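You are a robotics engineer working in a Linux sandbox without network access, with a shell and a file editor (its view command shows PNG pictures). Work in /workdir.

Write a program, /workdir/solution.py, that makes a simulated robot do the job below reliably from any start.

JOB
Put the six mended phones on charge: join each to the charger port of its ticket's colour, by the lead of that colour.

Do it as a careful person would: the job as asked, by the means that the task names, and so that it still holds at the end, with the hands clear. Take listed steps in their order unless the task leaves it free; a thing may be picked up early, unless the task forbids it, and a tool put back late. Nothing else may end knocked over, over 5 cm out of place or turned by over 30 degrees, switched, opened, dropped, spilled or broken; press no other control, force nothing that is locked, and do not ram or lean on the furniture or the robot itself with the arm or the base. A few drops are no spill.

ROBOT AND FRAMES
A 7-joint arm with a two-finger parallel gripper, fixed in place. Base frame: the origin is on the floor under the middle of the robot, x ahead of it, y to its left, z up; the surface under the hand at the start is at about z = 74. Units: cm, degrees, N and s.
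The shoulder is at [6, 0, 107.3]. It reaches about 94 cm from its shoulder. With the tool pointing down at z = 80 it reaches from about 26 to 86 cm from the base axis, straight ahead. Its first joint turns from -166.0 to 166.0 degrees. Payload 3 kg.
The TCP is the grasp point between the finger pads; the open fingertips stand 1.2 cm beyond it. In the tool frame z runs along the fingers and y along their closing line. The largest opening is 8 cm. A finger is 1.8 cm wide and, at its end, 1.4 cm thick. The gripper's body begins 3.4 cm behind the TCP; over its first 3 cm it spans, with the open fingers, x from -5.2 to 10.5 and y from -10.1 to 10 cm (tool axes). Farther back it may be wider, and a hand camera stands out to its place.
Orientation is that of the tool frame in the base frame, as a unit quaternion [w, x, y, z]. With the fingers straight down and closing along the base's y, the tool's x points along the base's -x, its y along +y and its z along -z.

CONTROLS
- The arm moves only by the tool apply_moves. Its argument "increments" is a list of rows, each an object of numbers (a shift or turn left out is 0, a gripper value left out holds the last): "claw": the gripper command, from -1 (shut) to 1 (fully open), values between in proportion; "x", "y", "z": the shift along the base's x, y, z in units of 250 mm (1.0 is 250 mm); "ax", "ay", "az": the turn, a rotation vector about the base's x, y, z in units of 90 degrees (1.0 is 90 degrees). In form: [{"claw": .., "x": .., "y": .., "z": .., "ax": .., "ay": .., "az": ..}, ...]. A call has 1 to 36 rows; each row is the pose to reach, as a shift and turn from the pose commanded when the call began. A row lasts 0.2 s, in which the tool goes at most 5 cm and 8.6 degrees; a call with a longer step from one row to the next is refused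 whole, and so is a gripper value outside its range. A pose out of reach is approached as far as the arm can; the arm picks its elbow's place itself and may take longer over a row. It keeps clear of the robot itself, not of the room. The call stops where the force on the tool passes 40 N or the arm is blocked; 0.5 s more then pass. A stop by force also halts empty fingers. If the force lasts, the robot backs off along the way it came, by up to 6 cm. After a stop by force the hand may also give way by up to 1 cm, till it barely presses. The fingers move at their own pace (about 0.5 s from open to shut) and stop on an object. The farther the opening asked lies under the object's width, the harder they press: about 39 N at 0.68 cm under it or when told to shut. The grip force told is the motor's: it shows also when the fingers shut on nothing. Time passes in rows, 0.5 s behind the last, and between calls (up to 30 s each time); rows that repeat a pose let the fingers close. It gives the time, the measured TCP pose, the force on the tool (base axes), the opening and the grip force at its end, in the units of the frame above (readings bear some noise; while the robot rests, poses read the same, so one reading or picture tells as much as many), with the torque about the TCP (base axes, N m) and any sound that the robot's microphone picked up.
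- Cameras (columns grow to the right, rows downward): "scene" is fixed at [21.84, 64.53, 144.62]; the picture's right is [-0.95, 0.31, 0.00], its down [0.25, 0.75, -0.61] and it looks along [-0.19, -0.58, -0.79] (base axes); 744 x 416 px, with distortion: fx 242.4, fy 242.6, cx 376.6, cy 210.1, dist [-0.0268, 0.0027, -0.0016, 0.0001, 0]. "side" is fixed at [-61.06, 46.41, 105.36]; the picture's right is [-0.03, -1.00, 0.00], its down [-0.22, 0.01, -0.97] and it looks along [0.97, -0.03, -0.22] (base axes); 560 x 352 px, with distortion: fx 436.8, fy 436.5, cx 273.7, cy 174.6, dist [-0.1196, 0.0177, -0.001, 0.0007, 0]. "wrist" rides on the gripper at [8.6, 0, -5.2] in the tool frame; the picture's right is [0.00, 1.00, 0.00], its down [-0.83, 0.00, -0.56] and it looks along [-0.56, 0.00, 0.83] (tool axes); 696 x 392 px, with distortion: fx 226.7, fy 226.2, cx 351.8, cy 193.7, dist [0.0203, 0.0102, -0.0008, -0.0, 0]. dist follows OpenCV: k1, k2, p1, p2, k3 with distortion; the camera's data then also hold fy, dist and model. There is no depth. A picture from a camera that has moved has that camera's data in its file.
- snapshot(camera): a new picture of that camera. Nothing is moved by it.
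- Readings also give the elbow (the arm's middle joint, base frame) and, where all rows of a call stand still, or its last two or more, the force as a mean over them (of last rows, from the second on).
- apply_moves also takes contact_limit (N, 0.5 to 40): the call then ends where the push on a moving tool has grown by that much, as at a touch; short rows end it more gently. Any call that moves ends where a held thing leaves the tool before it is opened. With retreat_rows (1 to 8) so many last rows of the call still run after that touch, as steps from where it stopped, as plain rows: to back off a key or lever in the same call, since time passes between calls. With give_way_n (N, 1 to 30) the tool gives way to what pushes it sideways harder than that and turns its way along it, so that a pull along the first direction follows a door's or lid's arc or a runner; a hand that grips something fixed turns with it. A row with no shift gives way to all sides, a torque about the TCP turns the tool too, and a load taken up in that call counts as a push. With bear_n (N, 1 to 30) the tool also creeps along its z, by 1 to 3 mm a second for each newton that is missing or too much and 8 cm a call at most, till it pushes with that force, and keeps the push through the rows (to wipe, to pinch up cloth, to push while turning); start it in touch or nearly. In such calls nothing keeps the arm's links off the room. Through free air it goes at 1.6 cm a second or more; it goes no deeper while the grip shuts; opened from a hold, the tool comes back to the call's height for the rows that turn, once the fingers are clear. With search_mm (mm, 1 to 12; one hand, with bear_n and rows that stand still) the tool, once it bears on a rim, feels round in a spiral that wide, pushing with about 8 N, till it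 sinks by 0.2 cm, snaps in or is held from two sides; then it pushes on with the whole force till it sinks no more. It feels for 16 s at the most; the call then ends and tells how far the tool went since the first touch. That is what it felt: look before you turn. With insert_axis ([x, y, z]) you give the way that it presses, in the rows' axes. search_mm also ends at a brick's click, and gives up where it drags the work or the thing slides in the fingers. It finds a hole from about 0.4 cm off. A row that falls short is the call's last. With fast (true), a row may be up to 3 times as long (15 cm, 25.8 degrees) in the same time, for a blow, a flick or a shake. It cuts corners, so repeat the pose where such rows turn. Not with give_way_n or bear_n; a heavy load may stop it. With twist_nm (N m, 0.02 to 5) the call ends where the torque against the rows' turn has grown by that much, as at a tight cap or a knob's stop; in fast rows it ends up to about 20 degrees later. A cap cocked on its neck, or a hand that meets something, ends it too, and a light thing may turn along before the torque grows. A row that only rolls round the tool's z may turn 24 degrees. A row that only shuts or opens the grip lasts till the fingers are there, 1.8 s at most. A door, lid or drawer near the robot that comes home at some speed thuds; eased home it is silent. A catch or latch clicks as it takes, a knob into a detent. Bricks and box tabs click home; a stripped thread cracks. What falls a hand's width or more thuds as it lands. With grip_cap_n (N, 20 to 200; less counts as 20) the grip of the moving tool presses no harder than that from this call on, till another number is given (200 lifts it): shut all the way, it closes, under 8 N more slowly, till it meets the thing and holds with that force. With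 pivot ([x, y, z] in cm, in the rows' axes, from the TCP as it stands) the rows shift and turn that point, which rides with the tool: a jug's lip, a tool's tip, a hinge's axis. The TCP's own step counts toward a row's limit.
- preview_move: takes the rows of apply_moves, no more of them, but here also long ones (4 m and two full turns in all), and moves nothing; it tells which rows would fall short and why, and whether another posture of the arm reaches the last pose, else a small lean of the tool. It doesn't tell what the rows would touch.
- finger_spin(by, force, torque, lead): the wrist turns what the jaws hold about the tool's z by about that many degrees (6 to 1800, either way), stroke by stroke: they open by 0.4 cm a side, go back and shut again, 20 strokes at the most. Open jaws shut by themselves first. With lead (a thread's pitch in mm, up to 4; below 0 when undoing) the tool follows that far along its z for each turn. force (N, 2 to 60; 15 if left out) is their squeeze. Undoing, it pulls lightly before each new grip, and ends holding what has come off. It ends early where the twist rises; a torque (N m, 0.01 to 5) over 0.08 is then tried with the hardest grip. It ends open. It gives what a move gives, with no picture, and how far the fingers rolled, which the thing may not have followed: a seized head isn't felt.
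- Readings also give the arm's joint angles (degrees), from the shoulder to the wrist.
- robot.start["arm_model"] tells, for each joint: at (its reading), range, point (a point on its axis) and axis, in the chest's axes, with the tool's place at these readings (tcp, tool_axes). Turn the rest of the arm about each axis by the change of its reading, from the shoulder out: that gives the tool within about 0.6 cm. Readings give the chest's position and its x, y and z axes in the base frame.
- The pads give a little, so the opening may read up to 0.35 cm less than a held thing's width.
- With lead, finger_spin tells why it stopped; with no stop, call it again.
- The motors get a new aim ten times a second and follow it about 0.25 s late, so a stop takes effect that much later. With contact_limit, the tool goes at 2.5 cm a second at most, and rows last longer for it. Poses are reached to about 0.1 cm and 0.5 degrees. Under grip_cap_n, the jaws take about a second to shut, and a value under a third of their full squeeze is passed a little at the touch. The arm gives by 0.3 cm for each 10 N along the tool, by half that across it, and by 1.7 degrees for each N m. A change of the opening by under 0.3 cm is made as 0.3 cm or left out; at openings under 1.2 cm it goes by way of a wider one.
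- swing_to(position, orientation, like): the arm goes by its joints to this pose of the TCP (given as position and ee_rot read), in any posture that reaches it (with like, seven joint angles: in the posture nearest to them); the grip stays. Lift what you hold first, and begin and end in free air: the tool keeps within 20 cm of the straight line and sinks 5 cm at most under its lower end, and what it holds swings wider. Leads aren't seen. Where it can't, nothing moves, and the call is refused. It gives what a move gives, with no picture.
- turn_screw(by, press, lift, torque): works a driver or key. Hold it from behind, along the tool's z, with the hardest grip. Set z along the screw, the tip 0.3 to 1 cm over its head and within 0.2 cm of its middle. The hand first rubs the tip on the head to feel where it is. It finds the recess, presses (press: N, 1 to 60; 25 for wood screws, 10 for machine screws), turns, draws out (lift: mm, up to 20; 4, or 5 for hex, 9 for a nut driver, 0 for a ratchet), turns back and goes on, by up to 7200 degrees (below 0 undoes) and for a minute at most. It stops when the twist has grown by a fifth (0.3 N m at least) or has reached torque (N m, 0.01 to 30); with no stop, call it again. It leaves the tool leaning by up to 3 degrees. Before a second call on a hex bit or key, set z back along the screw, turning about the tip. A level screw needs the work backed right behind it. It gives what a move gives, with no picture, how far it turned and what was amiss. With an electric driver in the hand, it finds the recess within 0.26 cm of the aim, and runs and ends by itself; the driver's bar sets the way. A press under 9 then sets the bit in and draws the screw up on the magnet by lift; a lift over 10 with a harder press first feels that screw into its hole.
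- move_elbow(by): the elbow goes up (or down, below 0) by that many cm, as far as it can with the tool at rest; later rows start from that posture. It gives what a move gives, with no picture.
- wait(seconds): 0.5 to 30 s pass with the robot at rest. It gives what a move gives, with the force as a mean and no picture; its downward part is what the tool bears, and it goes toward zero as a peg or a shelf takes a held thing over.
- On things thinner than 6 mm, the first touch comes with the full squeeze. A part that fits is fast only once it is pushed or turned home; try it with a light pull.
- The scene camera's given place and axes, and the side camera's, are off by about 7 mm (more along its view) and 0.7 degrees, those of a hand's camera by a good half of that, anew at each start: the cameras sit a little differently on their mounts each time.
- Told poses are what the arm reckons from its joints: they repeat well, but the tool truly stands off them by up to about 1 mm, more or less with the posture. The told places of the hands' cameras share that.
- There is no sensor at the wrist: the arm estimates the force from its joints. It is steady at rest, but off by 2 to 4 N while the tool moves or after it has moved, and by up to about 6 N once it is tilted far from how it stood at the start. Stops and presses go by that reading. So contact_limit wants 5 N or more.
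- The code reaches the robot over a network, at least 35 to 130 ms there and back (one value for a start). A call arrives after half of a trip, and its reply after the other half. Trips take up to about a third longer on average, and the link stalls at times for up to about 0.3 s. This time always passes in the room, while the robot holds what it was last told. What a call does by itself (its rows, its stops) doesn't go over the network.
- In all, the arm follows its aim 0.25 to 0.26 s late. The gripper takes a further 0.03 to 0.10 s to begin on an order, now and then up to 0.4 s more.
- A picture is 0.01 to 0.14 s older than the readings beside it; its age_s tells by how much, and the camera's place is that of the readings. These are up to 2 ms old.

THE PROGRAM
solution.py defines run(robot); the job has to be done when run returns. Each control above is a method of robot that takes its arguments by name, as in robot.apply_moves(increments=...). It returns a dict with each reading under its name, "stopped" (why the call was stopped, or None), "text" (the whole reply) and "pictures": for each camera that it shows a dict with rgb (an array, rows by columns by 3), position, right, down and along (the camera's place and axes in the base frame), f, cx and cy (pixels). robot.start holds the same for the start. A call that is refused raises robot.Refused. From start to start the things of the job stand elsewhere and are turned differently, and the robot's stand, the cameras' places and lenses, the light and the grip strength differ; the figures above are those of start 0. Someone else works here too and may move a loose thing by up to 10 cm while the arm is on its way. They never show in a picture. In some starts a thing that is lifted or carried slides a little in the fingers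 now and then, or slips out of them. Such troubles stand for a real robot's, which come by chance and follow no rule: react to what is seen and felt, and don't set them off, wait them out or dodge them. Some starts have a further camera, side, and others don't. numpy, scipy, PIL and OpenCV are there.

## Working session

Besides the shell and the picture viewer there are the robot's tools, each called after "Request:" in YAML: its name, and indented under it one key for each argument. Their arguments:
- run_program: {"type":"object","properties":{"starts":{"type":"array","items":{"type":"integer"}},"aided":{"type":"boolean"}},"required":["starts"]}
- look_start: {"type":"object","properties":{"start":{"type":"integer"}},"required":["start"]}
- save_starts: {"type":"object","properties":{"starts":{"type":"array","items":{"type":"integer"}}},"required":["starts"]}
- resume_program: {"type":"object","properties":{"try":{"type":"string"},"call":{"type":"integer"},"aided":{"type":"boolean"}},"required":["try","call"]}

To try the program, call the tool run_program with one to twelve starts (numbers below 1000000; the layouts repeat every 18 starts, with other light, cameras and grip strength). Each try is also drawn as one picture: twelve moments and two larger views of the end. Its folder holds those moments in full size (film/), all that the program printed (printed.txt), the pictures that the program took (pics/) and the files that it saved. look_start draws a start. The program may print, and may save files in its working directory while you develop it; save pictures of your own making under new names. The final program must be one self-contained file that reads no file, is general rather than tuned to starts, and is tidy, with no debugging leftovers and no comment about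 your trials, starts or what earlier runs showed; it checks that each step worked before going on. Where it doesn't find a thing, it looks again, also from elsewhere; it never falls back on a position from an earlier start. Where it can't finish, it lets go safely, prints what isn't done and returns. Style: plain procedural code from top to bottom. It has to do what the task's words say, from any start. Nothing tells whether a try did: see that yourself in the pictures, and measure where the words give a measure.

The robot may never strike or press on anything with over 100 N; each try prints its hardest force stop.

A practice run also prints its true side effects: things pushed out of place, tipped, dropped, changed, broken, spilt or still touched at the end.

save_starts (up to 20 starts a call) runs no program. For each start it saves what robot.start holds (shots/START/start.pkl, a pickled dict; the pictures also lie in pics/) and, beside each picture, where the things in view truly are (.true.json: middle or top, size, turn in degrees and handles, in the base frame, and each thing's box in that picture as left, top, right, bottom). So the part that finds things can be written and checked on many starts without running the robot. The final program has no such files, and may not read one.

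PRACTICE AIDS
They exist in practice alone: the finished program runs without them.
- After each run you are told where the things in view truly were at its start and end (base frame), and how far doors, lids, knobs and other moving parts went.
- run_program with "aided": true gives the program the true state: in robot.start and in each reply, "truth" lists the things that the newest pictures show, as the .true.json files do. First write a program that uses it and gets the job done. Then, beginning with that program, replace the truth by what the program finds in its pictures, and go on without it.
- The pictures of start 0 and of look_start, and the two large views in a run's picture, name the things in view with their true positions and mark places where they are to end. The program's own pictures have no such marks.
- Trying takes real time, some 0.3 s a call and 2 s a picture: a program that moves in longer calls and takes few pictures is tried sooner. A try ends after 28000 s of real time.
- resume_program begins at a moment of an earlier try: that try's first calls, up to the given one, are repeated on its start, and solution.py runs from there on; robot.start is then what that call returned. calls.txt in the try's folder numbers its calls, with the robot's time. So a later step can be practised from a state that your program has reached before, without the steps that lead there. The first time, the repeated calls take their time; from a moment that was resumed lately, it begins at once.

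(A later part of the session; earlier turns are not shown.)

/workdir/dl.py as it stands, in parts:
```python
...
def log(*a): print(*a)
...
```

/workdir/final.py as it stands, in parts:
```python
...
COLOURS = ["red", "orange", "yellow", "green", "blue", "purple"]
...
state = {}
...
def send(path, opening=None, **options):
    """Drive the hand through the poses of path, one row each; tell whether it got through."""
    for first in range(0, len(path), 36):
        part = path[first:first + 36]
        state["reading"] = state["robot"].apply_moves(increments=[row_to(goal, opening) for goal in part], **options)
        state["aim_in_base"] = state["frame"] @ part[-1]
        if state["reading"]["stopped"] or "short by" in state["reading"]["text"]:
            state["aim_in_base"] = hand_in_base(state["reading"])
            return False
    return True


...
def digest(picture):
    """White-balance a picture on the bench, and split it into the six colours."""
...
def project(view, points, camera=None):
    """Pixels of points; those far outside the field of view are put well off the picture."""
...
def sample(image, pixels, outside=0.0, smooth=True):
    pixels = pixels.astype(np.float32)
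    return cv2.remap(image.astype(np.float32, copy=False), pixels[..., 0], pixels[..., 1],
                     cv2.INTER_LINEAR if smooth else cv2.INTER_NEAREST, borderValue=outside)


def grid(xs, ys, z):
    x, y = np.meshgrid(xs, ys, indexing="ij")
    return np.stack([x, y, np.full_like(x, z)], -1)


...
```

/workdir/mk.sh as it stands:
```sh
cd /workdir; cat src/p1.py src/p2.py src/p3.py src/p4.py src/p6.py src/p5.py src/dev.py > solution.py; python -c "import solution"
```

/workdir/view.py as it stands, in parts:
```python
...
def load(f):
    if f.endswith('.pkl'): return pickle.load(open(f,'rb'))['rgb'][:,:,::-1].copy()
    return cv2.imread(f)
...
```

View /workdir/runs/034_start273/film.png

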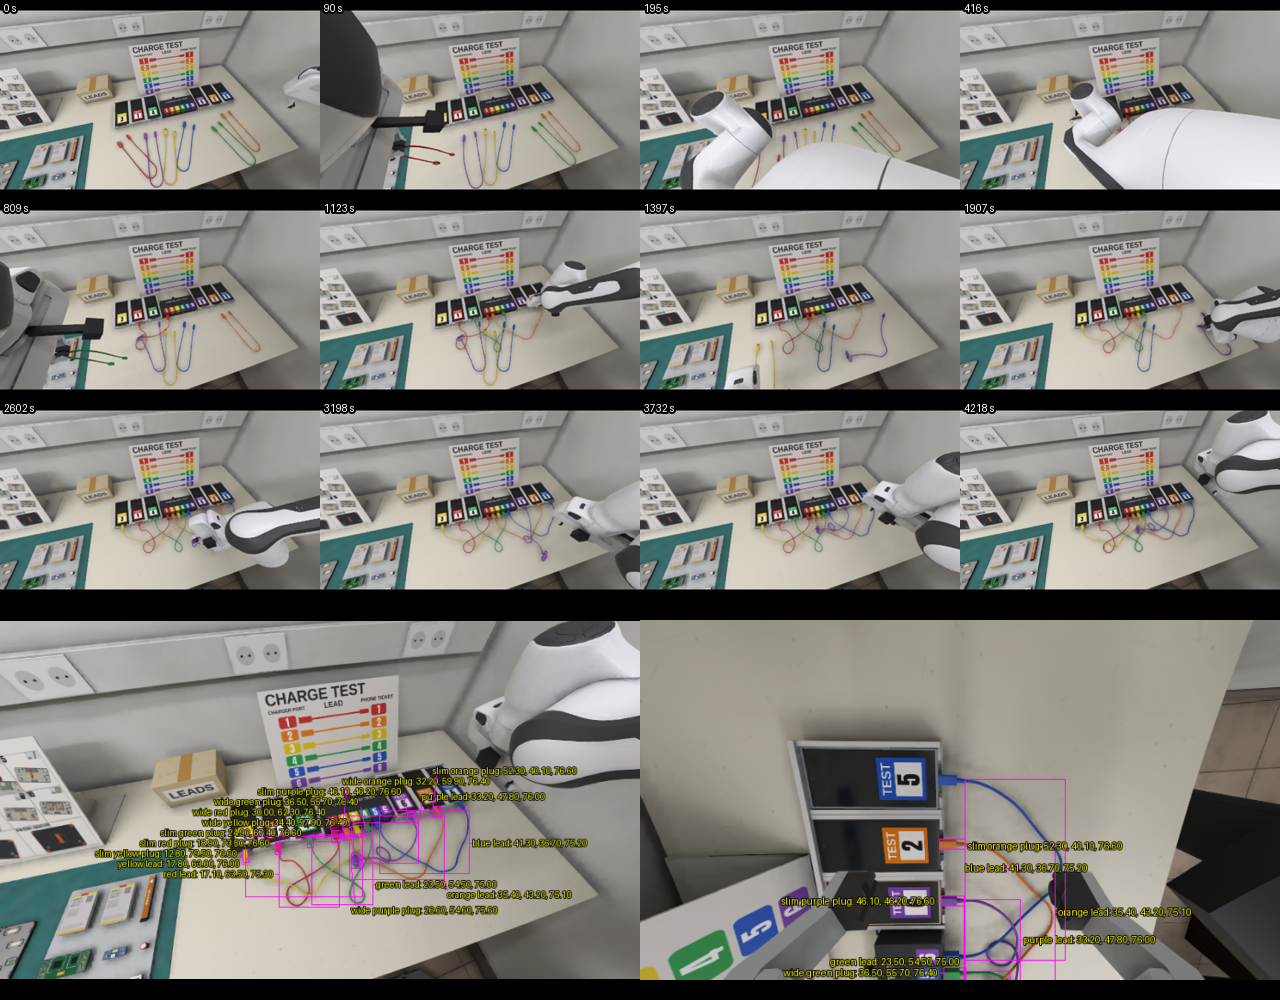

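```bash
cd /workdir && ls runs/034_start273/pics | head -8; grep snapshot runs/034_start273/calls.txt | awk '{printf "%d:%s:%d ", NR,$1,$2}' | cut -c1-1800; cat > mp.py <<'E'
import sys,glob,cv2,numpy as np
run=sys.argv[1]; fs=sorted(glob.glob(f'runs/{run}/pics/*wrist.png'),key=lambda f:int(f.split('/')[-1].split('_')[0]))
idx=[int(a) for a in sys.argv[2:]]
ims=[]
for i in idx:
    im=cv2.imread(fs[i]); s=0.66 if len(idx)>6 else 1.0
    im=cv2.resize(im,None,fx=s,fy=s,interpolation=cv2.INTER_AREA)
    cv2.putText(im,f'{i} {fs[i].split("/")[-1][:-10]}',(3,14),0,0.5,(255,0,255),1); ims.append(im)
nc=3 if len(idx)>6 else 2
while len(ims)%nc: ims.append(ims[0]*0)
cv2.imwrite('v/a.png',np.vstack([np.hstack(ims[i:i+nc]) for i in range(0,len(ims),nc)]))
E
cat runs/034_start273/pics/$(ls runs/034_start273/pics | grep wrist.json | sed -n 20p)
```

```text
000_scene.json
000_scene.png
000_side.json
000_side.png
000_wrist.json
000_wrist.png
002_wrist.json
002_wrist.png
1:2:1 2:4:4 3:6:8 4:8:10 5:10:14 6:12:16 7:14:19 8:17:25 9:19:29 10:24:35 11:27:38 12:30:40 13:33:42 14:36:44 15:41:56 16:43:59 17:77:106 18:80:108 19:83:111 20:86:113 21:89:115 22:94:127 23:96:131 24:103:135 25:105:138 26:126:166 27:129:168 28:132:170 29:135:172 30:139:177 31:145:191 32:147:194 33:159:221 34:183:248 35:186:250 36:189:252 37:192:254 38:195:256 39:200:269 40:202:272 41:223:301 42:226:303 43:229:305 44:232:307 45:235:309 46:240:322 47:242:325 48:257:348 49:279:374 50:301:399 51:332:441 52:335:443 53:338:445 54:341:447 55:344:449 56:349:463 57:351:466 58:358:470 59:360:473 60:379:499 61:382:501 62:385:503 63:388:506 64:392:510 65:398:524 66:400:527 67:422:571 68:425:573 69:428:575 70:431:577 71:434:579 72:439:591 73:441:595 74:461:617 75:464:620 76:467:622 77:470:624 78:473:626 79:478:638 80:480:641 81:487:645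 82:489:649 83:506:669 84:509:671 85:512:673 86:515:675 87:518:677 88:523:690 89:525:693 90:539:717 91:563:744 92:566:746 93:569:748 94:572:751 95:575:753 96:581:767 97:584:772 98:621:825 99:624:828 100:627:830 101:630:832 102:633:834 103:638:847 104:640:850 105:654:873 106:678:900 107:681:902 108:684:905 109:687:907 110:691:911 111:697:924 112:699:928 113:711:957 114:737:988 115:740:990 116:743:992 117:746:994 118:750:996 119:756:1010 120:758:1013 121:770:1040 122:794:1069 123:797:1071 124:800:1073 125:803:1075 126:807:1077 127:813:1088 128:815:1092 129:827:1106 130:850:1133 131:853:1135 132:856:1137 133:859:1139 134:863:1142 135:867:1149 136:870:1153 137:906:1206 138:909:1208 139:912:1210 140:915:1212 141:919:1215 142:928:1228 143:931:1233 144:957:1276 145:960:1278 146:963:1280 147:966:1282 148:970:1285 149:975:1295 150:977:1298 151:998:1333 152:1002:1336 153:1006:1340 154:1009:1342 155:1013:1344 156:1017:1351 157:1019:1354 158:1054:1399 159:1057:14
{"position": [24.37, 45.66, 102.06], "right": [-0.7057, -0.7085, 0.0012], "down": [-0.6864, 0.6841, 0.2467], "along": [-0.1756, 0.1733, -0.9691], "f": 226.7, "cx": 351.8, "cy": 193.7, "fy": 226.2, "dist": [0.0203, 0.0102, -0.0008, -0.0, 0], "model": "radial", "age_s": 0.04}
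```

```bash
cd /workdir && python mp.py 034_start273 10 11 14 15 16 17 18 19 20 21 22 35 && echo ok
```

```text
ok
```

View /workdir/v/a.png

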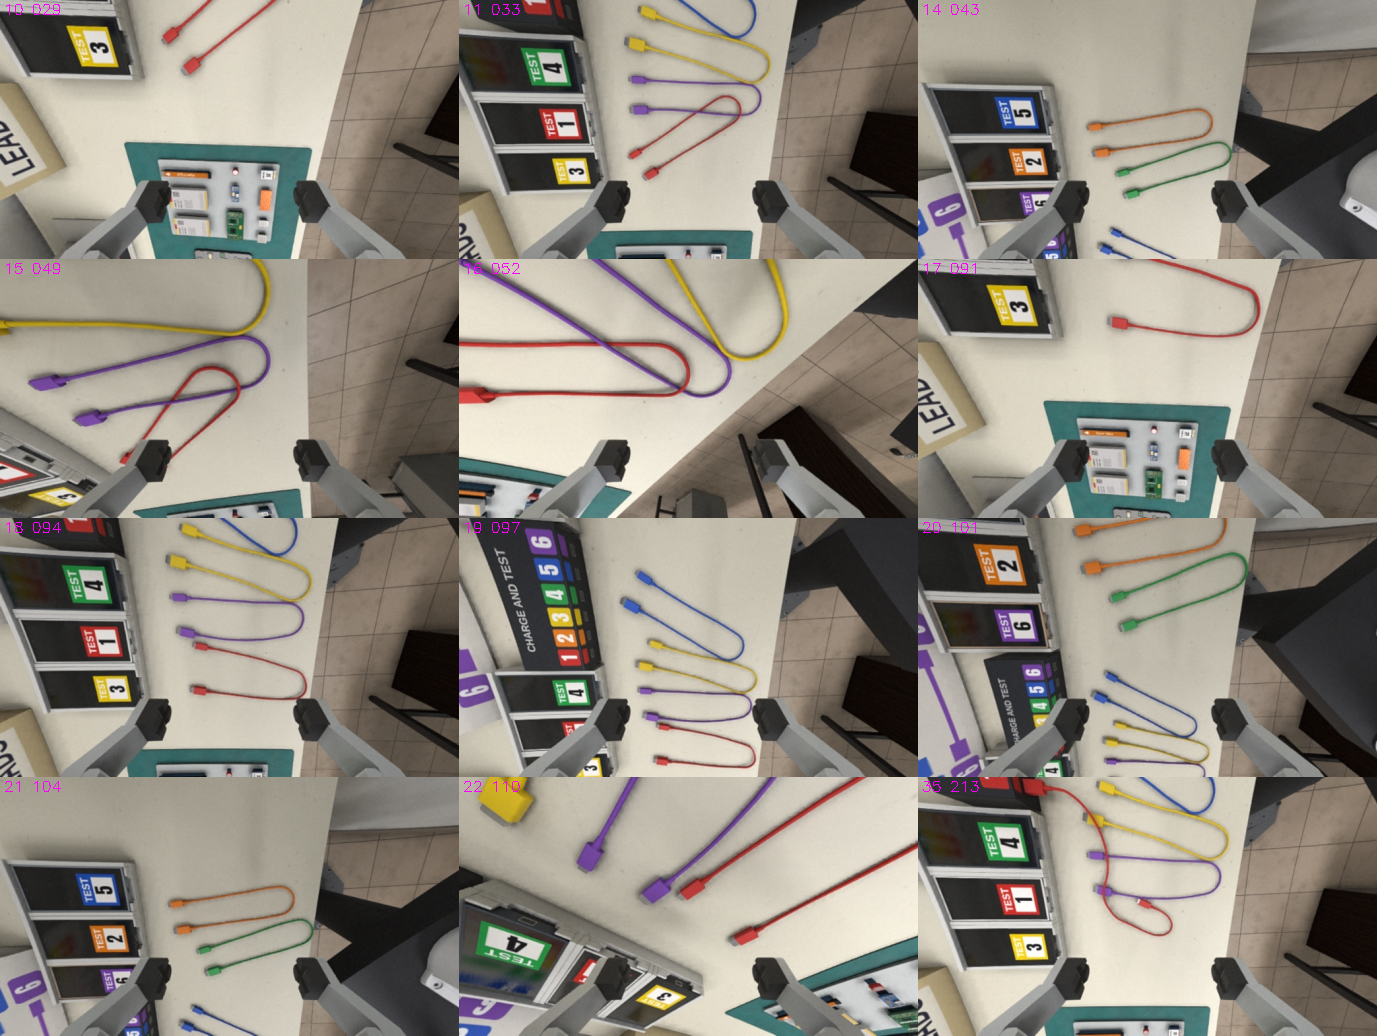

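```bash
cd /workdir && python mp.py 034_start273 39 40 42 46 47 48 49 50 54 56 57 61 && echo ok
```

```text
ok
```

View /workdir/v/a.png

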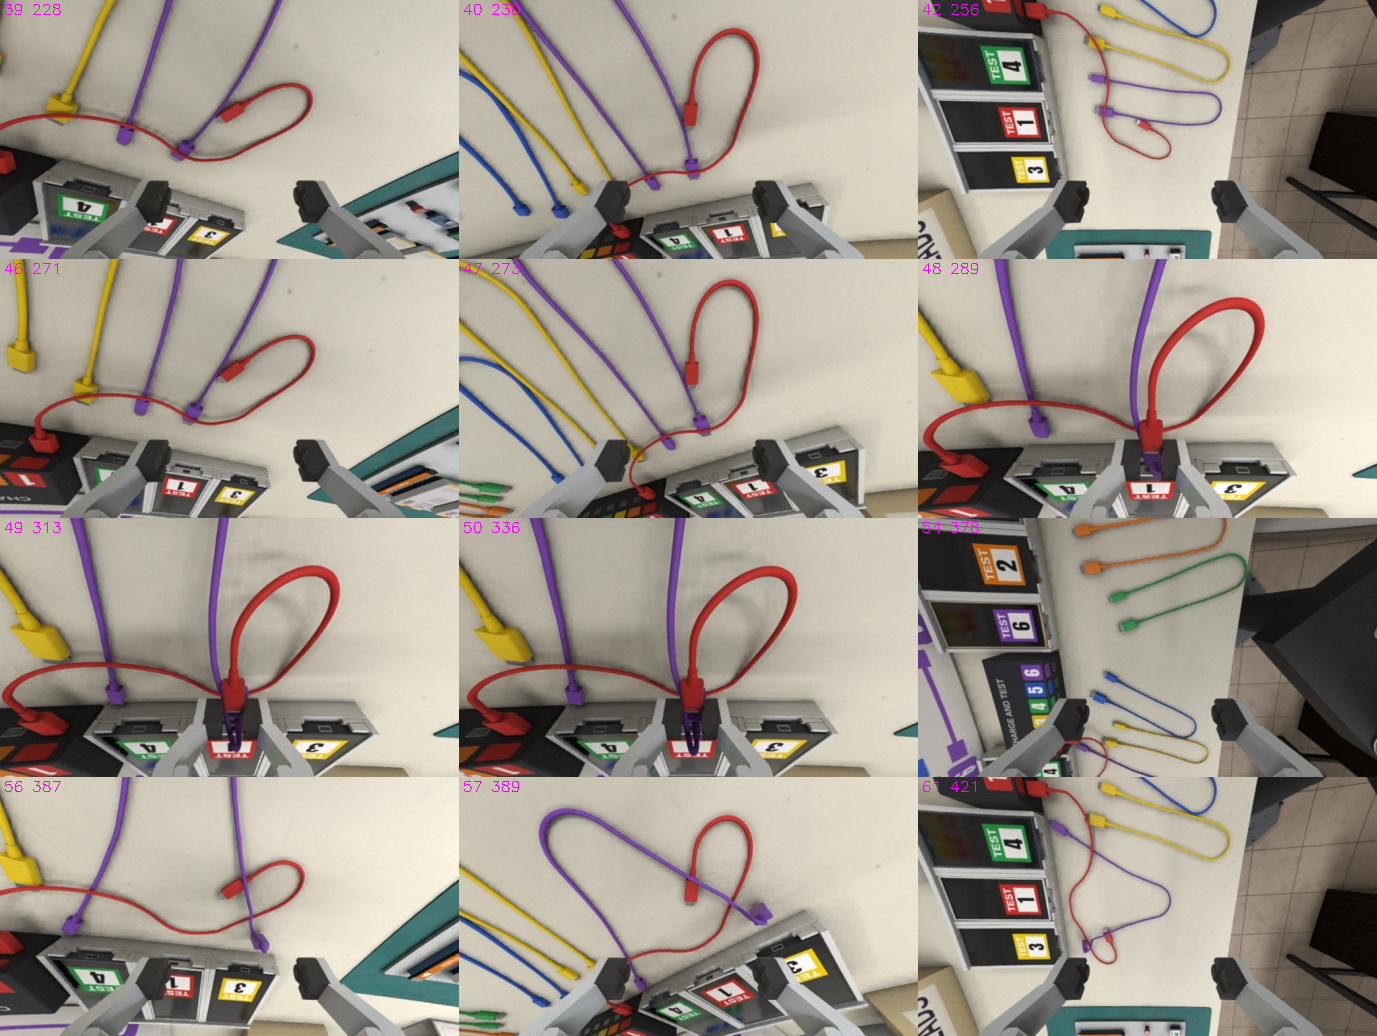

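```bash
cd /workdir && python - <<'E'
import cv2,numpy as np
P='runs/034_start273/pics/%03d_wrist.png'
def c(n,x,y,w=160,h=160): 
    im=cv2.imread(P%n)[y:y+h,x:x+w]; im=cv2.resize(im,None,fx=2.8,fy=2.8,interpolation=cv2.INTER_CUBIC); cv2.putText(im,str(n),(3,14),0,0.5,(255,0,255),1); return im
cv2.imwrite('v/a.png',np.vstack([np.hstack([c(271,260,110),c(273,280,110),c(289,270,215)]),np.hstack([c(313,270,215),c(336,270,215),c(387,310,150)])]))
E
sed -n 271,340p runs/034_start273/calls.txt | tr '\n' ';' | sed 's/apply_moves/m/g' | cut -c1-1500
```

```text
271 363.9 s m;272 364.9 s m;273 365.9 s m;274 366.9 s m;275 367.9 s m;276 369.2 s m;277 370.6 s m;278 374.0 s m;279 374.1 s snapshot;280 374.3 s preview_move;281 376.1 s m;282 378.0 s m;283 379.2 s m;284 380.2 s m;285 381.2 s m;286 382.2 s m;287 383.2 s m;288 384.2 s m;289 385.2 s m;290 386.2 s m;291 387.2 s m;292 388.3 s m;293 389.3 s m;294 390.3 s m;295 391.3 s m;296 392.3 s m;297 393.3 s m;298 394.6 s m;299 396.0 s m;300 399.4 s m;301 399.5 s snapshot;302 399.8 s preview_move;303 401.6 s m;304 403.2 s m;305 404.4 s m;306 405.4 s m;307 406.5 s m;308 407.5 s m;309 408.5 s m;310 409.5 s m;311 410.5 s m;312 411.5 s m;313 412.5 s m;314 413.6 s m;315 414.6 s m;316 415.6 s m;317 416.6 s m;318 417.6 s m;319 418.6 s m;320 419.8 s m;321 421.2 s m;322 428.1 s m;323 429.6 s m;324 431.0 s m;325 433.0 s m;326 433.1 s preview_move;327 434.4 s m;328 434.4 s preview_move;329 434.6 s preview_move;330 437.8 s m;331 441.0 s m;332 441.1 s snapshot;333 441.2 s preview_move;334 443.1 s m;335 443.2 s snapshot;336 443.4 s preview_move;337 445.3 s m;338 445.4 s snapshot;339 445.6 s preview_move;340 447.4 s m;
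```

View /workdir/v/a.png

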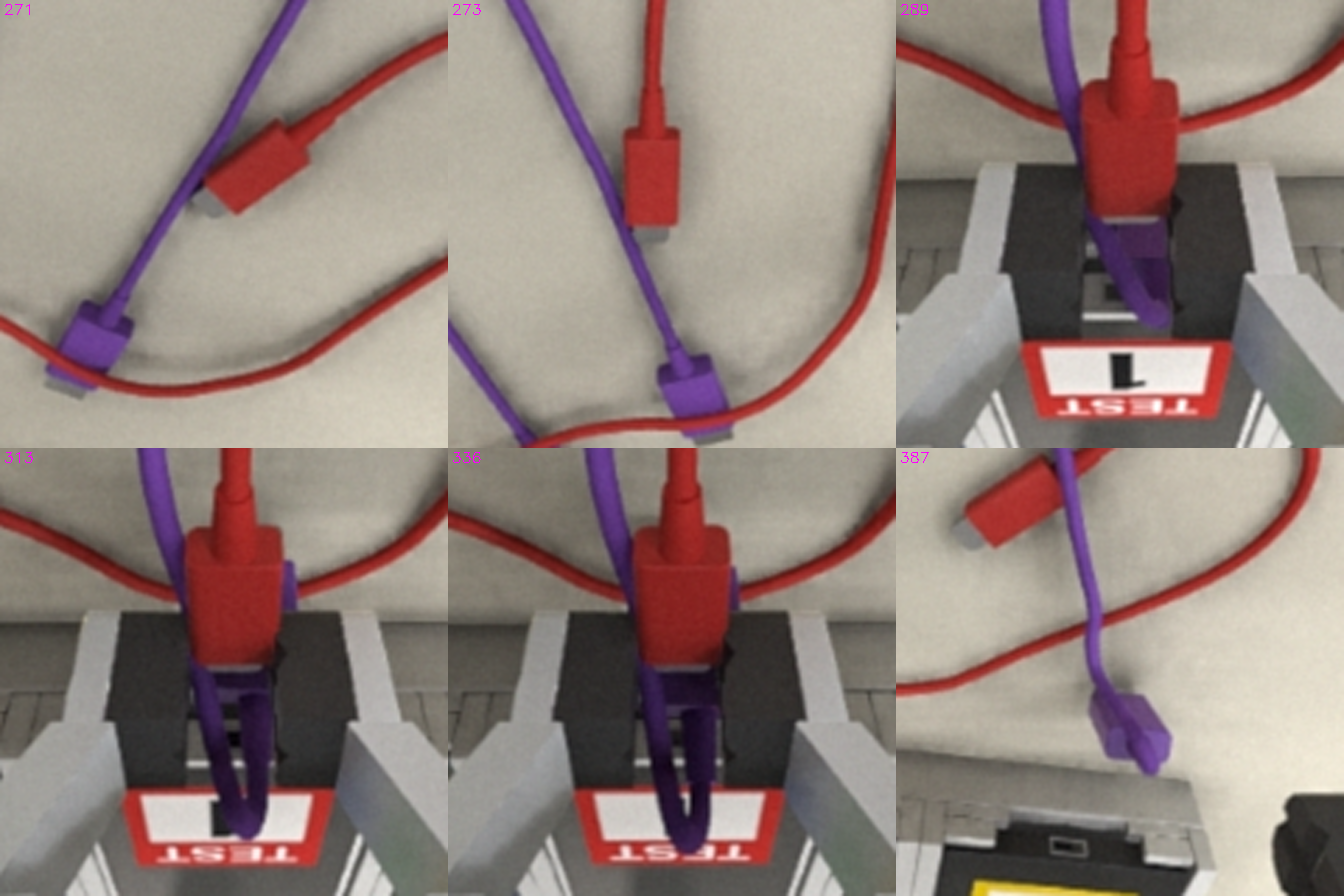

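```bash
cd /workdir && grep -h -A3 "^  held" runs/0[23]*_start*/log.txt | grep -o "cov [0-9.]*" | sort | uniq -c; grep -n -A3 -E "cov 0\.(0[1-9]|[1-9])" runs/0[23]*_start*/log.txt | grep -E "held|push" | cut -c1-200; grep snapshot runs/034_start273/calls.txt | awk '$2>1380{printf "%d:%d ", NR,$2}' | cut -c1-3000
```

```text
    435 cov 0.0
158:1399 159:1402 160:1404 161:1406 162:1410 163:1421 164:1424 165:1438 166:1466 167:1468 168:1470 169:1472 170:1474 171:1482 172:1485 173:1515 174:1543 175:1545 176:1547 177:1550 178:1552 179:1563 180:1566 181:1602 182:1604 183:1608 184:1610 185:1612 186:1621 187:1625 188:1672 189:1674 190:1676 191:1678 192:1681 193:1690 194:1693 195:1699 196:1702 197:1710 198:1712 199:1714 200:1716 201:1718 202:1728 203:1731 204:1737 205:1740 206:1748 207:1750 208:1752 209:1754 210:1756 211:1768 212:1772 213:1827 214:1829 215:1833 216:1835 217:1837 218:1850 219:1853 220:1858 221:1861 222:1871 223:1874 224:1878 225:1880 226:1883 227:1890 228:1894 229:1898 230:1901 231:1935 232:1937 233:1939 234:1941 235:1943 236:1948 237:1951 238:1999 239:2001 240:2003 241:2005 242:2008 243:2020 244:2023 245:2047 246:2076 247:2078 248:2080 249:2083 250:2085 251:2101 252:2106 253:2122 254:2150 255:2152 256:2154 257:2156 258:2159 259:2166 260:2169 261:2203 262:2205 263:2209 264:2211 265:2214 266:2228 267:2232 268:2271 269:2273 270:2275 271:2277 272:2280 273:2288 274:2292 275:2324 276:2326 277:2328 278:2330 279:2332 280:2347 281:2350 282:2373 283:2375 284:2377 285:2380 286:2382 287:2395 288:2398 289:2456 290:2458 291:2460 292:2464 293:2466 294:2478 295:2481 296:2505 297:2531 298:2533 299:2536 300:2538 301:2540 302:2550 303:2553 304:2562 305:2566 306:2618 307:2620 308:2622 309:2624 310:2626 311:2634 312:2638 313:2678 314:2680 315:2682 316:2684 317:2686 318:2696 319:2699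 320:2708 321:2711 322:2720 323:2724 324:2729 325:2731 326:2733 327:2739 328:2742 329:2752 330:2754 331:2756 332:2760 333:2762 334:2768 335:2772 336:2804 337:2807 338:2811 339:2813 340:2816 341:2823 342:2826 343:2832 344:2835 345:2854 346:2856 347:2859 348:2861 349:2863 350:2870 351:2874 352:2881 353:2884 354:2895 355:2898 356:2902 357:2904 358:2906 359:2914 360:2917 361:2924 362:2928 363:2939 364:2941 365:2945 366:2947 367:2949 368:2956 369:2959 370:2985 371:2987 372:2989 373:2991 374:2994 375:3002 376:3005 377:3015 378:3018 379:3020 380:3022 381:3024 382:3032 383:3035 384:3075 385:3077 386:3079 387:3081 388:3084 389:3090 390:3093 391:3114 392:3116 393:3120 394:3122 395:3124 396:3130 397:3133 398:3161 399:3164 400:3169 401:3171 402:3173 403:3180 404:3183 405:3190 406:3193 407:3200 408:3202 409:3204 410:3206 411:3209 412:3217 413:3220 414:3227 415:3230 416:3237 417:3239 418:3241 419:3244 420:3246 421:3254 422:3257 423:3264 424:3267 425:3274 426:3276 427:3279 428:3281 429:3283 430:3289 431:3293 432:3321 433:3323 434:3325 435:3328 436:3330 437:3338 438:3341 439:3345 440:3349 441:3368 442:3370 443:3373 444:3375 445:3377 446:3386 447:3389 448:3393 449:3395 450:3397 451:3399 452:3401 453:3408 454:3412 455:3419 456:3423 457:3442 458:3444 459:3446 460:3448 461:3451 462:3458 463:3461 464:3491 465:3495 466:3499 467:3501 468:3503 469:3510 470:3513 471:3527 472:3530 473:3540 474:3543 475:3596 476:3599 477:3603 478:3605 479:3607 480:3613 481:3616 482:3626 483:3628 484:3630 485:3632 486:3635 487:3642 488:3645 489:3655 490:3657 491
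```

```bash
cd /workdir && python mp.py 034_start273 164 187 194 204 212 228 244 252 274 295 320 342 369 398 423 && echo ok
```

```text
ok
```

View /workdir/v/a.png

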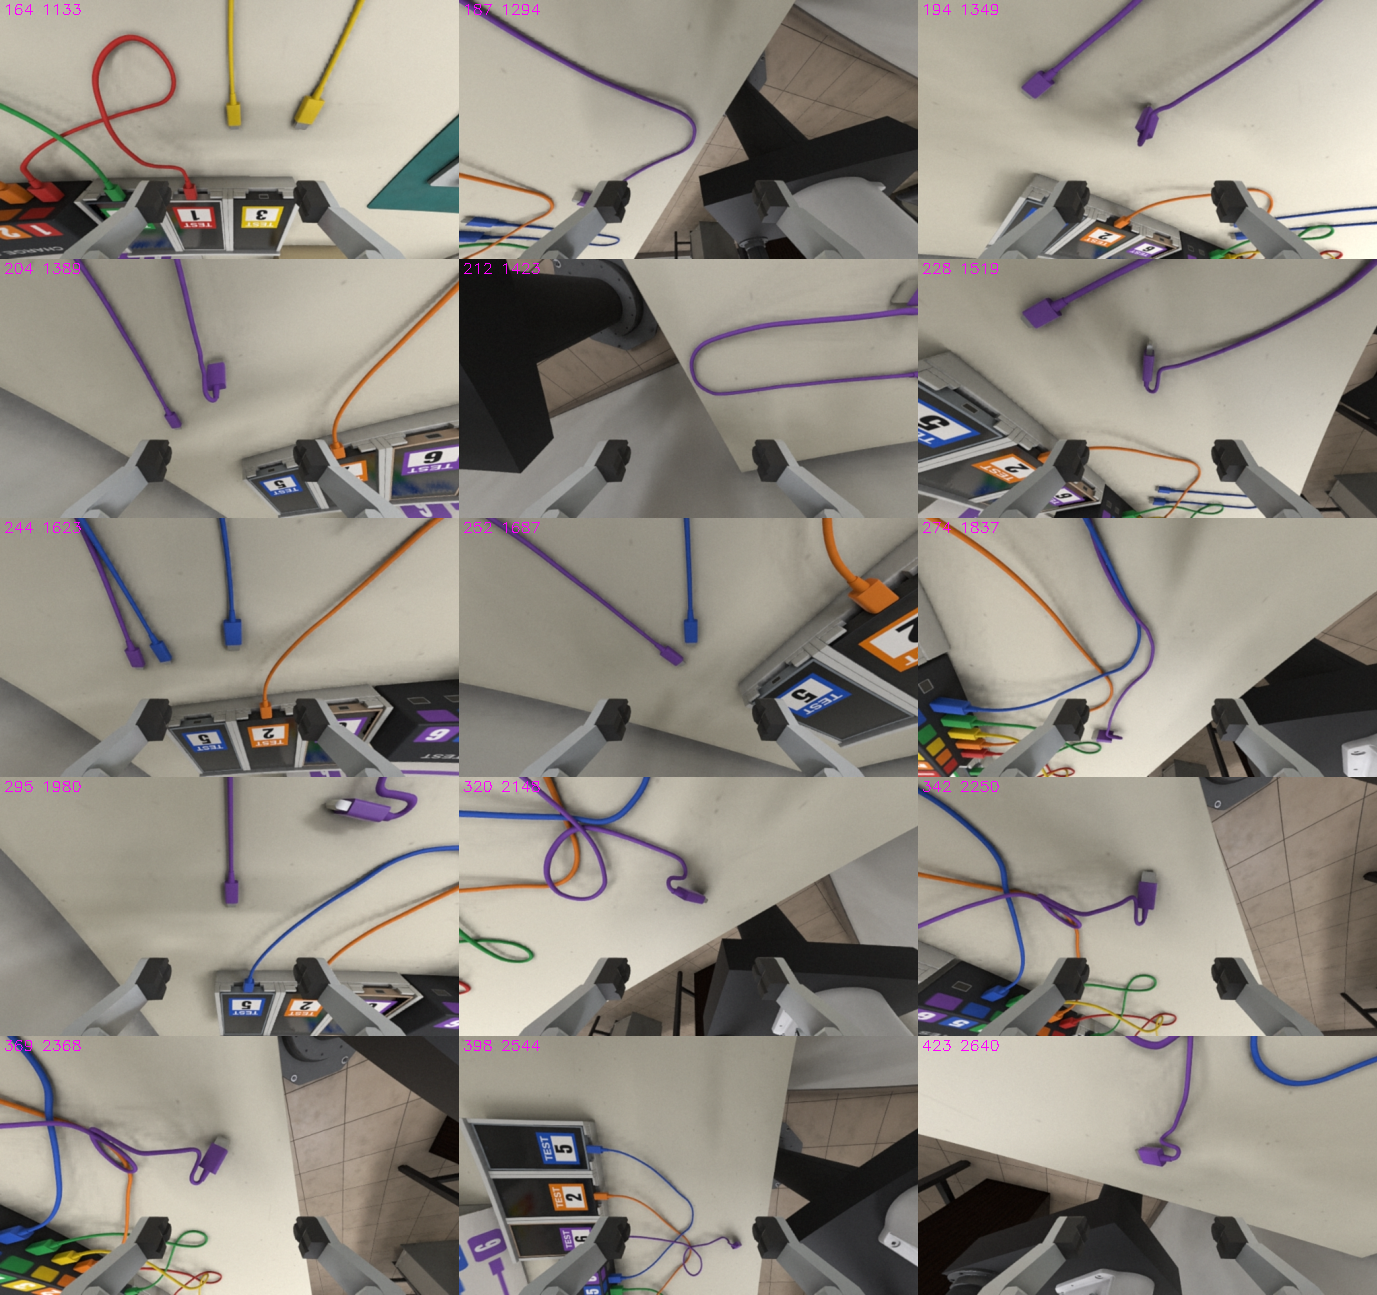

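```bash
cd /workdir && cat dl.py; cat > t_cov.py <<'E'
import glob,re,pickle,cv2,numpy as np,json
import final as F
rows=[]
def window(view,grip):
    pts=F.grid(np.arange(0.0,3.0,0.1),np.linspace(-0.4,0.4,7)*grip,0.6)
    return F.sample(view["label"],F.project(view,pts,F.state["mount"]),F.BARE,smooth=False),F.project(view,pts,F.state["mount"])
for f in sorted(glob.glob('runs/0[23]*_start*/log.txt')):
    d=f[:-8]; L=open(f).read().split('\n'); kind=None; lastw=None
    for i,l in enumerate(L):
        m=re.match(r'\d+ (wide|slim) (\w+)',l)
        if m: kind=m.group(1); col=F.COLOURS.index(m.group(2))
        if l.startswith('  held') and lastw and kind:
            try: P=pickle.load(open(f'{d}/w{lastw:03d}.pkl','rb'))
            except Exception as e: continue
            pic=dict(P['picture'],rgb=cv2.imread(f'{d}/w{lastw:03d}.png')[:,:,::-1]); F.state.update(P['state'])
            v=F.digest(pic); seen,px=window(v,P['grip'])
            fr=((seen>=0)&(seen!=col))
            nxt=next((x for x in L[i+1:i+8] if x.startswith('  push')),'none')[:12]
            rows.append((round(float(fr.mean()),3),d,lastw,kind,col,nxt,np.flatnonzero(fr.any(1))[[0,-1]].tolist() if fr.any() else None))
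        w=re.findall(r'\[w(\d+)\]',l)
        if w: lastw=int(w[-1])
rows.sort(reverse=True); print(len(rows),sum(r[0]>0 for r in rows))
for r in rows[:25]: print(r)
for n in (289,313,336):
    pic=json.load(open(f'runs/034_start273/pics/{n}_wrist.json')); pic['rgb']=cv2.imread(f'runs/034_start273/pics/{n}_wrist.png')[:,:,::-1]
    seen,px=window(F.digest(pic),1.15); fr=(seen>=0)&(seen!=0); print(n,fr.mean(),np.flatnonzero(fr.any(1))[[0,-1]],px[0,3],px[-1,3])
E
python t_cov.py
```

```text
import json,glob,pickle,sys,time,os
for f in ('p1','p2','p3','p4','p6','p5'): exec(open(f'/workdir/src/{f}.py').read(),globals())
def log(*a): print(*a)
def dump(*a): pass
def wview(run,n,setstate=True):
    d=pickle.load(open(f'/workdir/runs/{run}/w{n:03d}.pkl','rb')); pic=d['picture']; pic['rgb']=cv2.imread(f'/workdir/runs/{run}/w{n:03d}.png')[:,:,::-1].copy()
    if setstate:
        state.update(tries={},misses=[],mistaken=[[] for _ in COLOURS]); state.update(d['state']); state['reading']=dict(grip_width=d['grip'])
    v=digest(pic); v['hand_in_base']=told_camera(pic)@np.linalg.inv(state['told_mount']); v['rgb']=pic['rgb']; v['n']=n
    return v
def wsurvey(run,n):
    V=[wview(run,k) for k in range(n-4,n+1)]; out=[]
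    for v in V:
        y=hand_of(v)[1,3]-6
        out.append((v,(-36,y-12),(-1,y+12)))
    return out
def snums(run): return sorted(int(f[-7:-4]) for f in glob.glob(f'/workdir/runs/{run}/s[0-9]*.png'))
435 78
(0.248, 'runs/033_start99', 165, 'wide', 2, '  push True ', [15, 29])
(0.248, 'runs/030_start80', 48, 'slim', 5, '  push True ', [19, 28])
(0.19, 'runs/033_start99', 86, 'slim', 5, '  push True ', [20, 29])
(0.181, 'runs/033_start79', 43, 'slim', 3, '  push True ', [21, 26])
(0.176, 'runs/023_start30', 115, 'slim', 3, '  push True ', [23, 28])
(0.167, 'runs/033_start79', 112, 'slim', 5, '  push True ', [22, 27])
(0.167, 'runs/027_start67', 51, 'slim', 3, '  push True ', [22, 26])
(0.152, 'runs/033_start102', 44, 'slim', 3, '  push True ', [24, 28])
(0.152, 'runs/030_start81', 113, 'slim', 3, '  push True ', [25, 29])
(0.152, 'runs/030_start74', 68, 'slim', 5, '  push True ', [22, 28])
(0.152, 'runs/027_start67', 98, 'slim', 5, '  push True ', [23, 28])
(0.148, 'runs/029_start69', 119, 'slim', 5, '  push True ', [21, 25])
(0.143, 'runs/027_start64', 42, 'slim', 3, '  push True ', [25, 29])
(0.138, 'runs/025_start45', 131, 'slim', 3, '  push True ', [24, 29])
(0.133, 'runs/030_start78', 93, 'slim', 5, '  push True ', [25, 29])
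(0.129, 'runs/023_start20', 88, 'slim', 3, '  push True ', [25, 29])
(0.124, 'runs/033_start102', 98, 'slim', 5, '  push True ', [21, 29])
(0.119, 'runs/030_start71', 37, 'slim', 3, '  push True ', [26, 29])
(0.114, 'runs/033_start135', 86, 'slim', 5, '  push True ', [26, 29])
(0.114, 'runs/030_start75', 98, 'slim', 5, '  push True ', [24, 29])
(0.114, 'runs/030_start74', 100, 'slim', 3, '  push True ', [26, 29])
(0.114, 'runs/026_start55', 40, 'slim', 3, '  push True ', [22, 27])
(0.114, 'runs/023_start20', 73, 'slim', 5, '  push True ', [26, 29])
(0.11, 'runs/030_start81', 91, 'slim', 5, '  push True ', [23, 27])
(0.105, 'runs/030_start70', 68, 'slim', 5, '  push True ', [26, 29])
289 0.7 [ 0 29] [359.70639974 296.76308431] [358.8480514  331.65205411]
313 0.6761904761904762 [ 0 29] [359.70639974 296.76308431] [358.8480514  331.65205411]
336 0.5952380952380952 [ 0 29] [359.70639974 296.76308431] [358.8480514  331.65205411]
```

```bash
cd /workdir && python - <<'E'
import cv2,numpy as np,pickle
import final as F
ims=[]
for d,n in [('033_start99',165),('030_start80',48),('033_start99',86),('033_start99',101),('033_start99',119),('033_start79',43)]:
    P=pickle.load(open(f'runs/{d}/w{n:03d}.pkl','rb')); F.state.update(P['state']); im=cv2.imread(f'runs/{d}/w{n:03d}.png'); v=F.digest(dict(P['picture'],rgb=im[:,:,::-1]))
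    px=F.project(v,F.grid(np.array([-1,0,1.0,1.4,2.0,3.0]),np.array([-.4,.4])*P['grip'],0.6),F.state['mount'])
    im=cv2.resize(im[215:375,270:430],None,fx=2.8,fy=2.8,interpolation=cv2.INTER_CUBIC)
    for q in px.reshape(-1,2): cv2.circle(im,tuple(((q-[270,215]+.5)*2.8).astype(int).tolist()),2,(255,255,0),-1)
    ims.append(im)
cv2.imwrite('v/a.png',np.vstack([np.hstack(ims[:3]),np.hstack(ims[3:])]))
E
```

```text
(no output)
```

View /workdir/v/a.png

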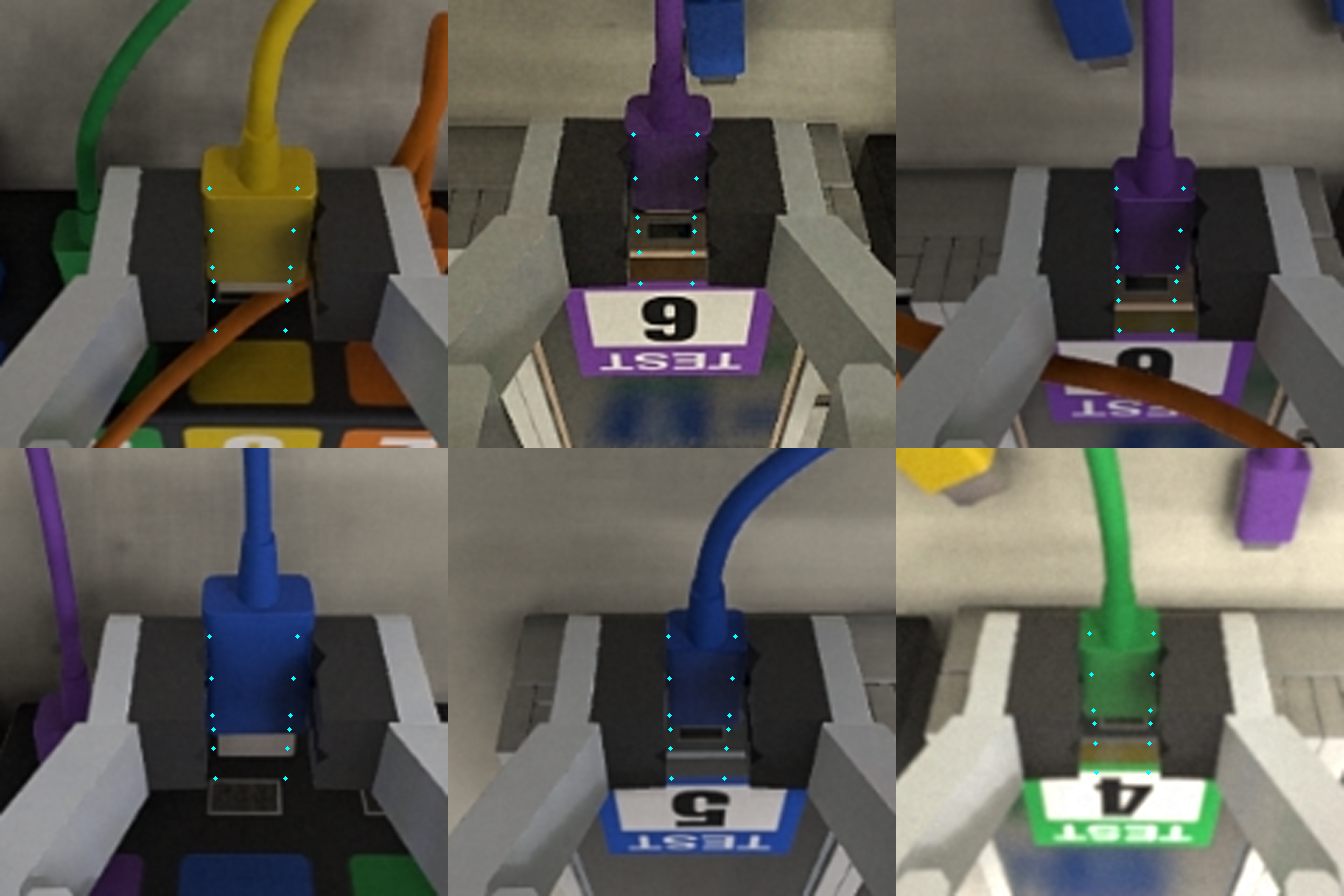

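```bash
cd /workdir && python - <<'E'
import glob,re,numpy as np
R=[]
for f in sorted(glob.glob('runs/0[23]*_start*/log.txt')):
    L=open(f).read().split('\n')
    for i,l in enumerate(L):
        if l.startswith('  held'):
            g=re.findall(r'\[([^\]]*)\]',l)
            nxt=next((x for x in L[i+1:i+8] if x.startswith('  push') or x.startswith('  put')),'none')[:12]
            R.append((float(g[4]),f.split('/')[1],nxt,g[0],g[2],g[3]))
R.sort(); 
for r in R[:16]: print(r)
print(np.percentile([r[0] for r in R],[1,5,10,50]))
E
grep -h "^  plan" runs/0[23]*_start*/log.txt | sed -E "s/.*'cost': ([0-9.]+),.*/\1/" | python -c "
import sys,numpy as np; c=np.array([float(x) for x in sys.stdin]); print(len(c),np.histogram(c,[0,.5,1,2,3,4,5,6,10,1000]))"
```

```text
(0.42, '030_start80', '  push True ', '0.31 0.   0.21', '0.27 0.05 0.18', '0.7 5.1 0.3')
(0.44, '033_start102', '  push True ', '0.28 0.   0.22', '0.37 0.06 0.21', ' 0.4  5.2 -1.4')
(0.46, '025_start45', '  push True ', '0.26 0.   0.17', '0.31 0.01 0.19', '0.  4.2 0. ')
(0.48, '023_start30', '  push True ', '0.24 0.   0.18', '0.28 0.04 0.17', '0.3 3.2 0. ')
(0.5, '033_start117', '  push True ', '0.38 0.   0.26', '0.36 0.04 0.21', '-0.2  4.1  0.8')
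(0.5, '033_start79', '  push True ', '0.34 0.   0.12', ' 0.51 -0.04  0.12', ' 0.   6.1 -0.1')
(0.51, '033_start99', '  push True ', '0.81 0.   0.17', '0.84 0.07 0.18', '-1.1  2.1  0. ')
(0.52, '033_start102', '  push True ', '0.24 0.   0.23', '0.32 0.03 0.22', '-0.1  5.2 -1.8')
(0.53, '022_start9', '  push True ', '0.3 0.  0.3', ' 0.35 -0.    0.28', '0.2 6.1 0.6')
(0.53, '030_start81', '  push True ', '0.31 0.   0.14', '0.38 0.1  0.12', ' 0.3  5.1 -0. ')
(0.54, '023_start27', '  push True ', '0.28 0.   0.15', '0.38 0.03 0.17', ' 0.4  3.2 -1.4')
(0.54, '025_start45', '  push True ', '0.31 0.   0.26', '0.35 0.   0.26', '0.2 3.2 0. ')
(0.54, '027_start61', '  push True ', '0.32 0.   0.17', '0.37 0.   0.14', ' 0.5  5.1 -0.3')
(0.54, '030_start72', '  push True ', '0.38 0.   0.15', '0.45 0.06 0.11', '-0.1  4.2 -1.1')
(0.54, '030_start74', '  push True ', '0.26 0.   0.23', '0.21 0.1  0.18', ' 0.5  3.7 -1.5')
(0.54, '030_start80', '  push True ', '0.27 0.   0.21', '0.23 0.05 0.17', ' 0.2  7.4 -0.8')
[0.5  0.57 0.61 0.72]
503 (array([416,  11,  12,   8,   4,   2,   4,   8,  38]), array([0.e+00, 5.e-01, 1.e+00, 2.e+00, 3.e+00, 4.e+00, 5.e+00, 6.e+00,
       1.e+01, 1.e+03]))
```

```bash
cd /workdir && cp src/dev_plain.py src/dev.py && echo 'MOST_GOES=4' >> src/dev.py && sh mk.sh && tail -2 solution.py
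```

```text
        cv2.imwrite(f'o{NUM[0]:03d}.png',im)
MOST_GOES=4
```

Request:
run_program:
  starts: [273]

```text
start 273: the program ran to its end; ended at 353 s after 271 calls; force stops 0; side effects: none; picture: runs/035_start273/film.png
truly, at the start (base frame, cm): yellow lead middle [12.6, 51.3, 74.2]; wide yellow plug middle [22.6, 59.4, 74.4], turned -59.0 degrees; slim yellow plug middle [24.0, 54.8, 74.3], turned -63.0 degrees; red lead middle [5.8, 63.0, 74.3]; wide red plug middle [5.7, 75.5, 74.4], turned -11.0 degrees; slim red plug middle [10.7, 74.4, 74.3], turned -12.0 degrees; green lead middle [34.5, 25.6, 74.2]; wide green plug middle [37.4, 37.6, 74.4], turned -26.0 degrees; slim green plug middle [42.1, 35.4, 74.3], turned -26.0 degrees; purple lead middle [8.3, 57.1, 74.3]; wide purple plug middle [15.5, 67.2, 74.4], turned -44.0 degrees; slim purple plug middle [19.0, 63.4, 74.3], turned -48.0 degrees; orange lead middle [42.9, 23.6, 74.2]; wide orange plug middle [47.9, 35.0, 74.4], turned -36.0 degrees; slim orange plug middle [52.1, 31.9, 74.3], turned -36.0 degrees; blue lead middle [20.4, 47.2, 74.2]
truly, at the end (base frame, cm): yellow lead middle [12.6, 51.3, 74.2]; wide yellow plug middle [22.6, 59.4, 74.4], turned -59.0 degrees; slim yellow plug middle [24.0, 54.8, 74.3], turned -63.0 degrees; red lead middle [16.5, 61.4, 75.2]; wide red plug middle [30.0, 62.2, 76.4], turned -45.0 degrees; slim red plug middle [18.9, 73.5, 76.6], turned -45.0 degrees; green lead middle [-0.4, 63.3, 74.2]; wide green plug middle [7.2, 74.2, 74.4], turned -38.0 degrees; slim green plug middle [9.9, 68.4, 74.3], turned -41.0 degrees; purple lead middle [8.1, 56.9, 74.2]; wide purple plug middle [15.4, 66.1, 74.4], turned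 -58.0 degrees; slim purple plug middle [19.1, 63.4, 74.3], turned -43.0 degrees; orange lead middle [42.9, 23.6, 74.2]; wide orange plug middle [47.9, 35.0, 74.4], turned -36.0 degrees; slim orange plug middle [52.1, 31.9, 74.3], turned -36.0 degrees; blue lead middle [20.4, 47.2, 74.2]
Not done: the wide orange plug is not in its socket.
Not done: the slim orange plug is not in its socket.
Not done: the wide yellow plug is not in its socket.
Not done: the slim yellow plug is not in its socket.
Not done: the wide green plug is not in its socket.
Not done: the slim green plug is not in its socket.
Not done: the wide blue plug is not in its socket.
Not done: the slim blue plug is not in its socket.
Not done: the wide purple plug is not in its socket.
Not done: the slim purple plug is not in its socket.
```

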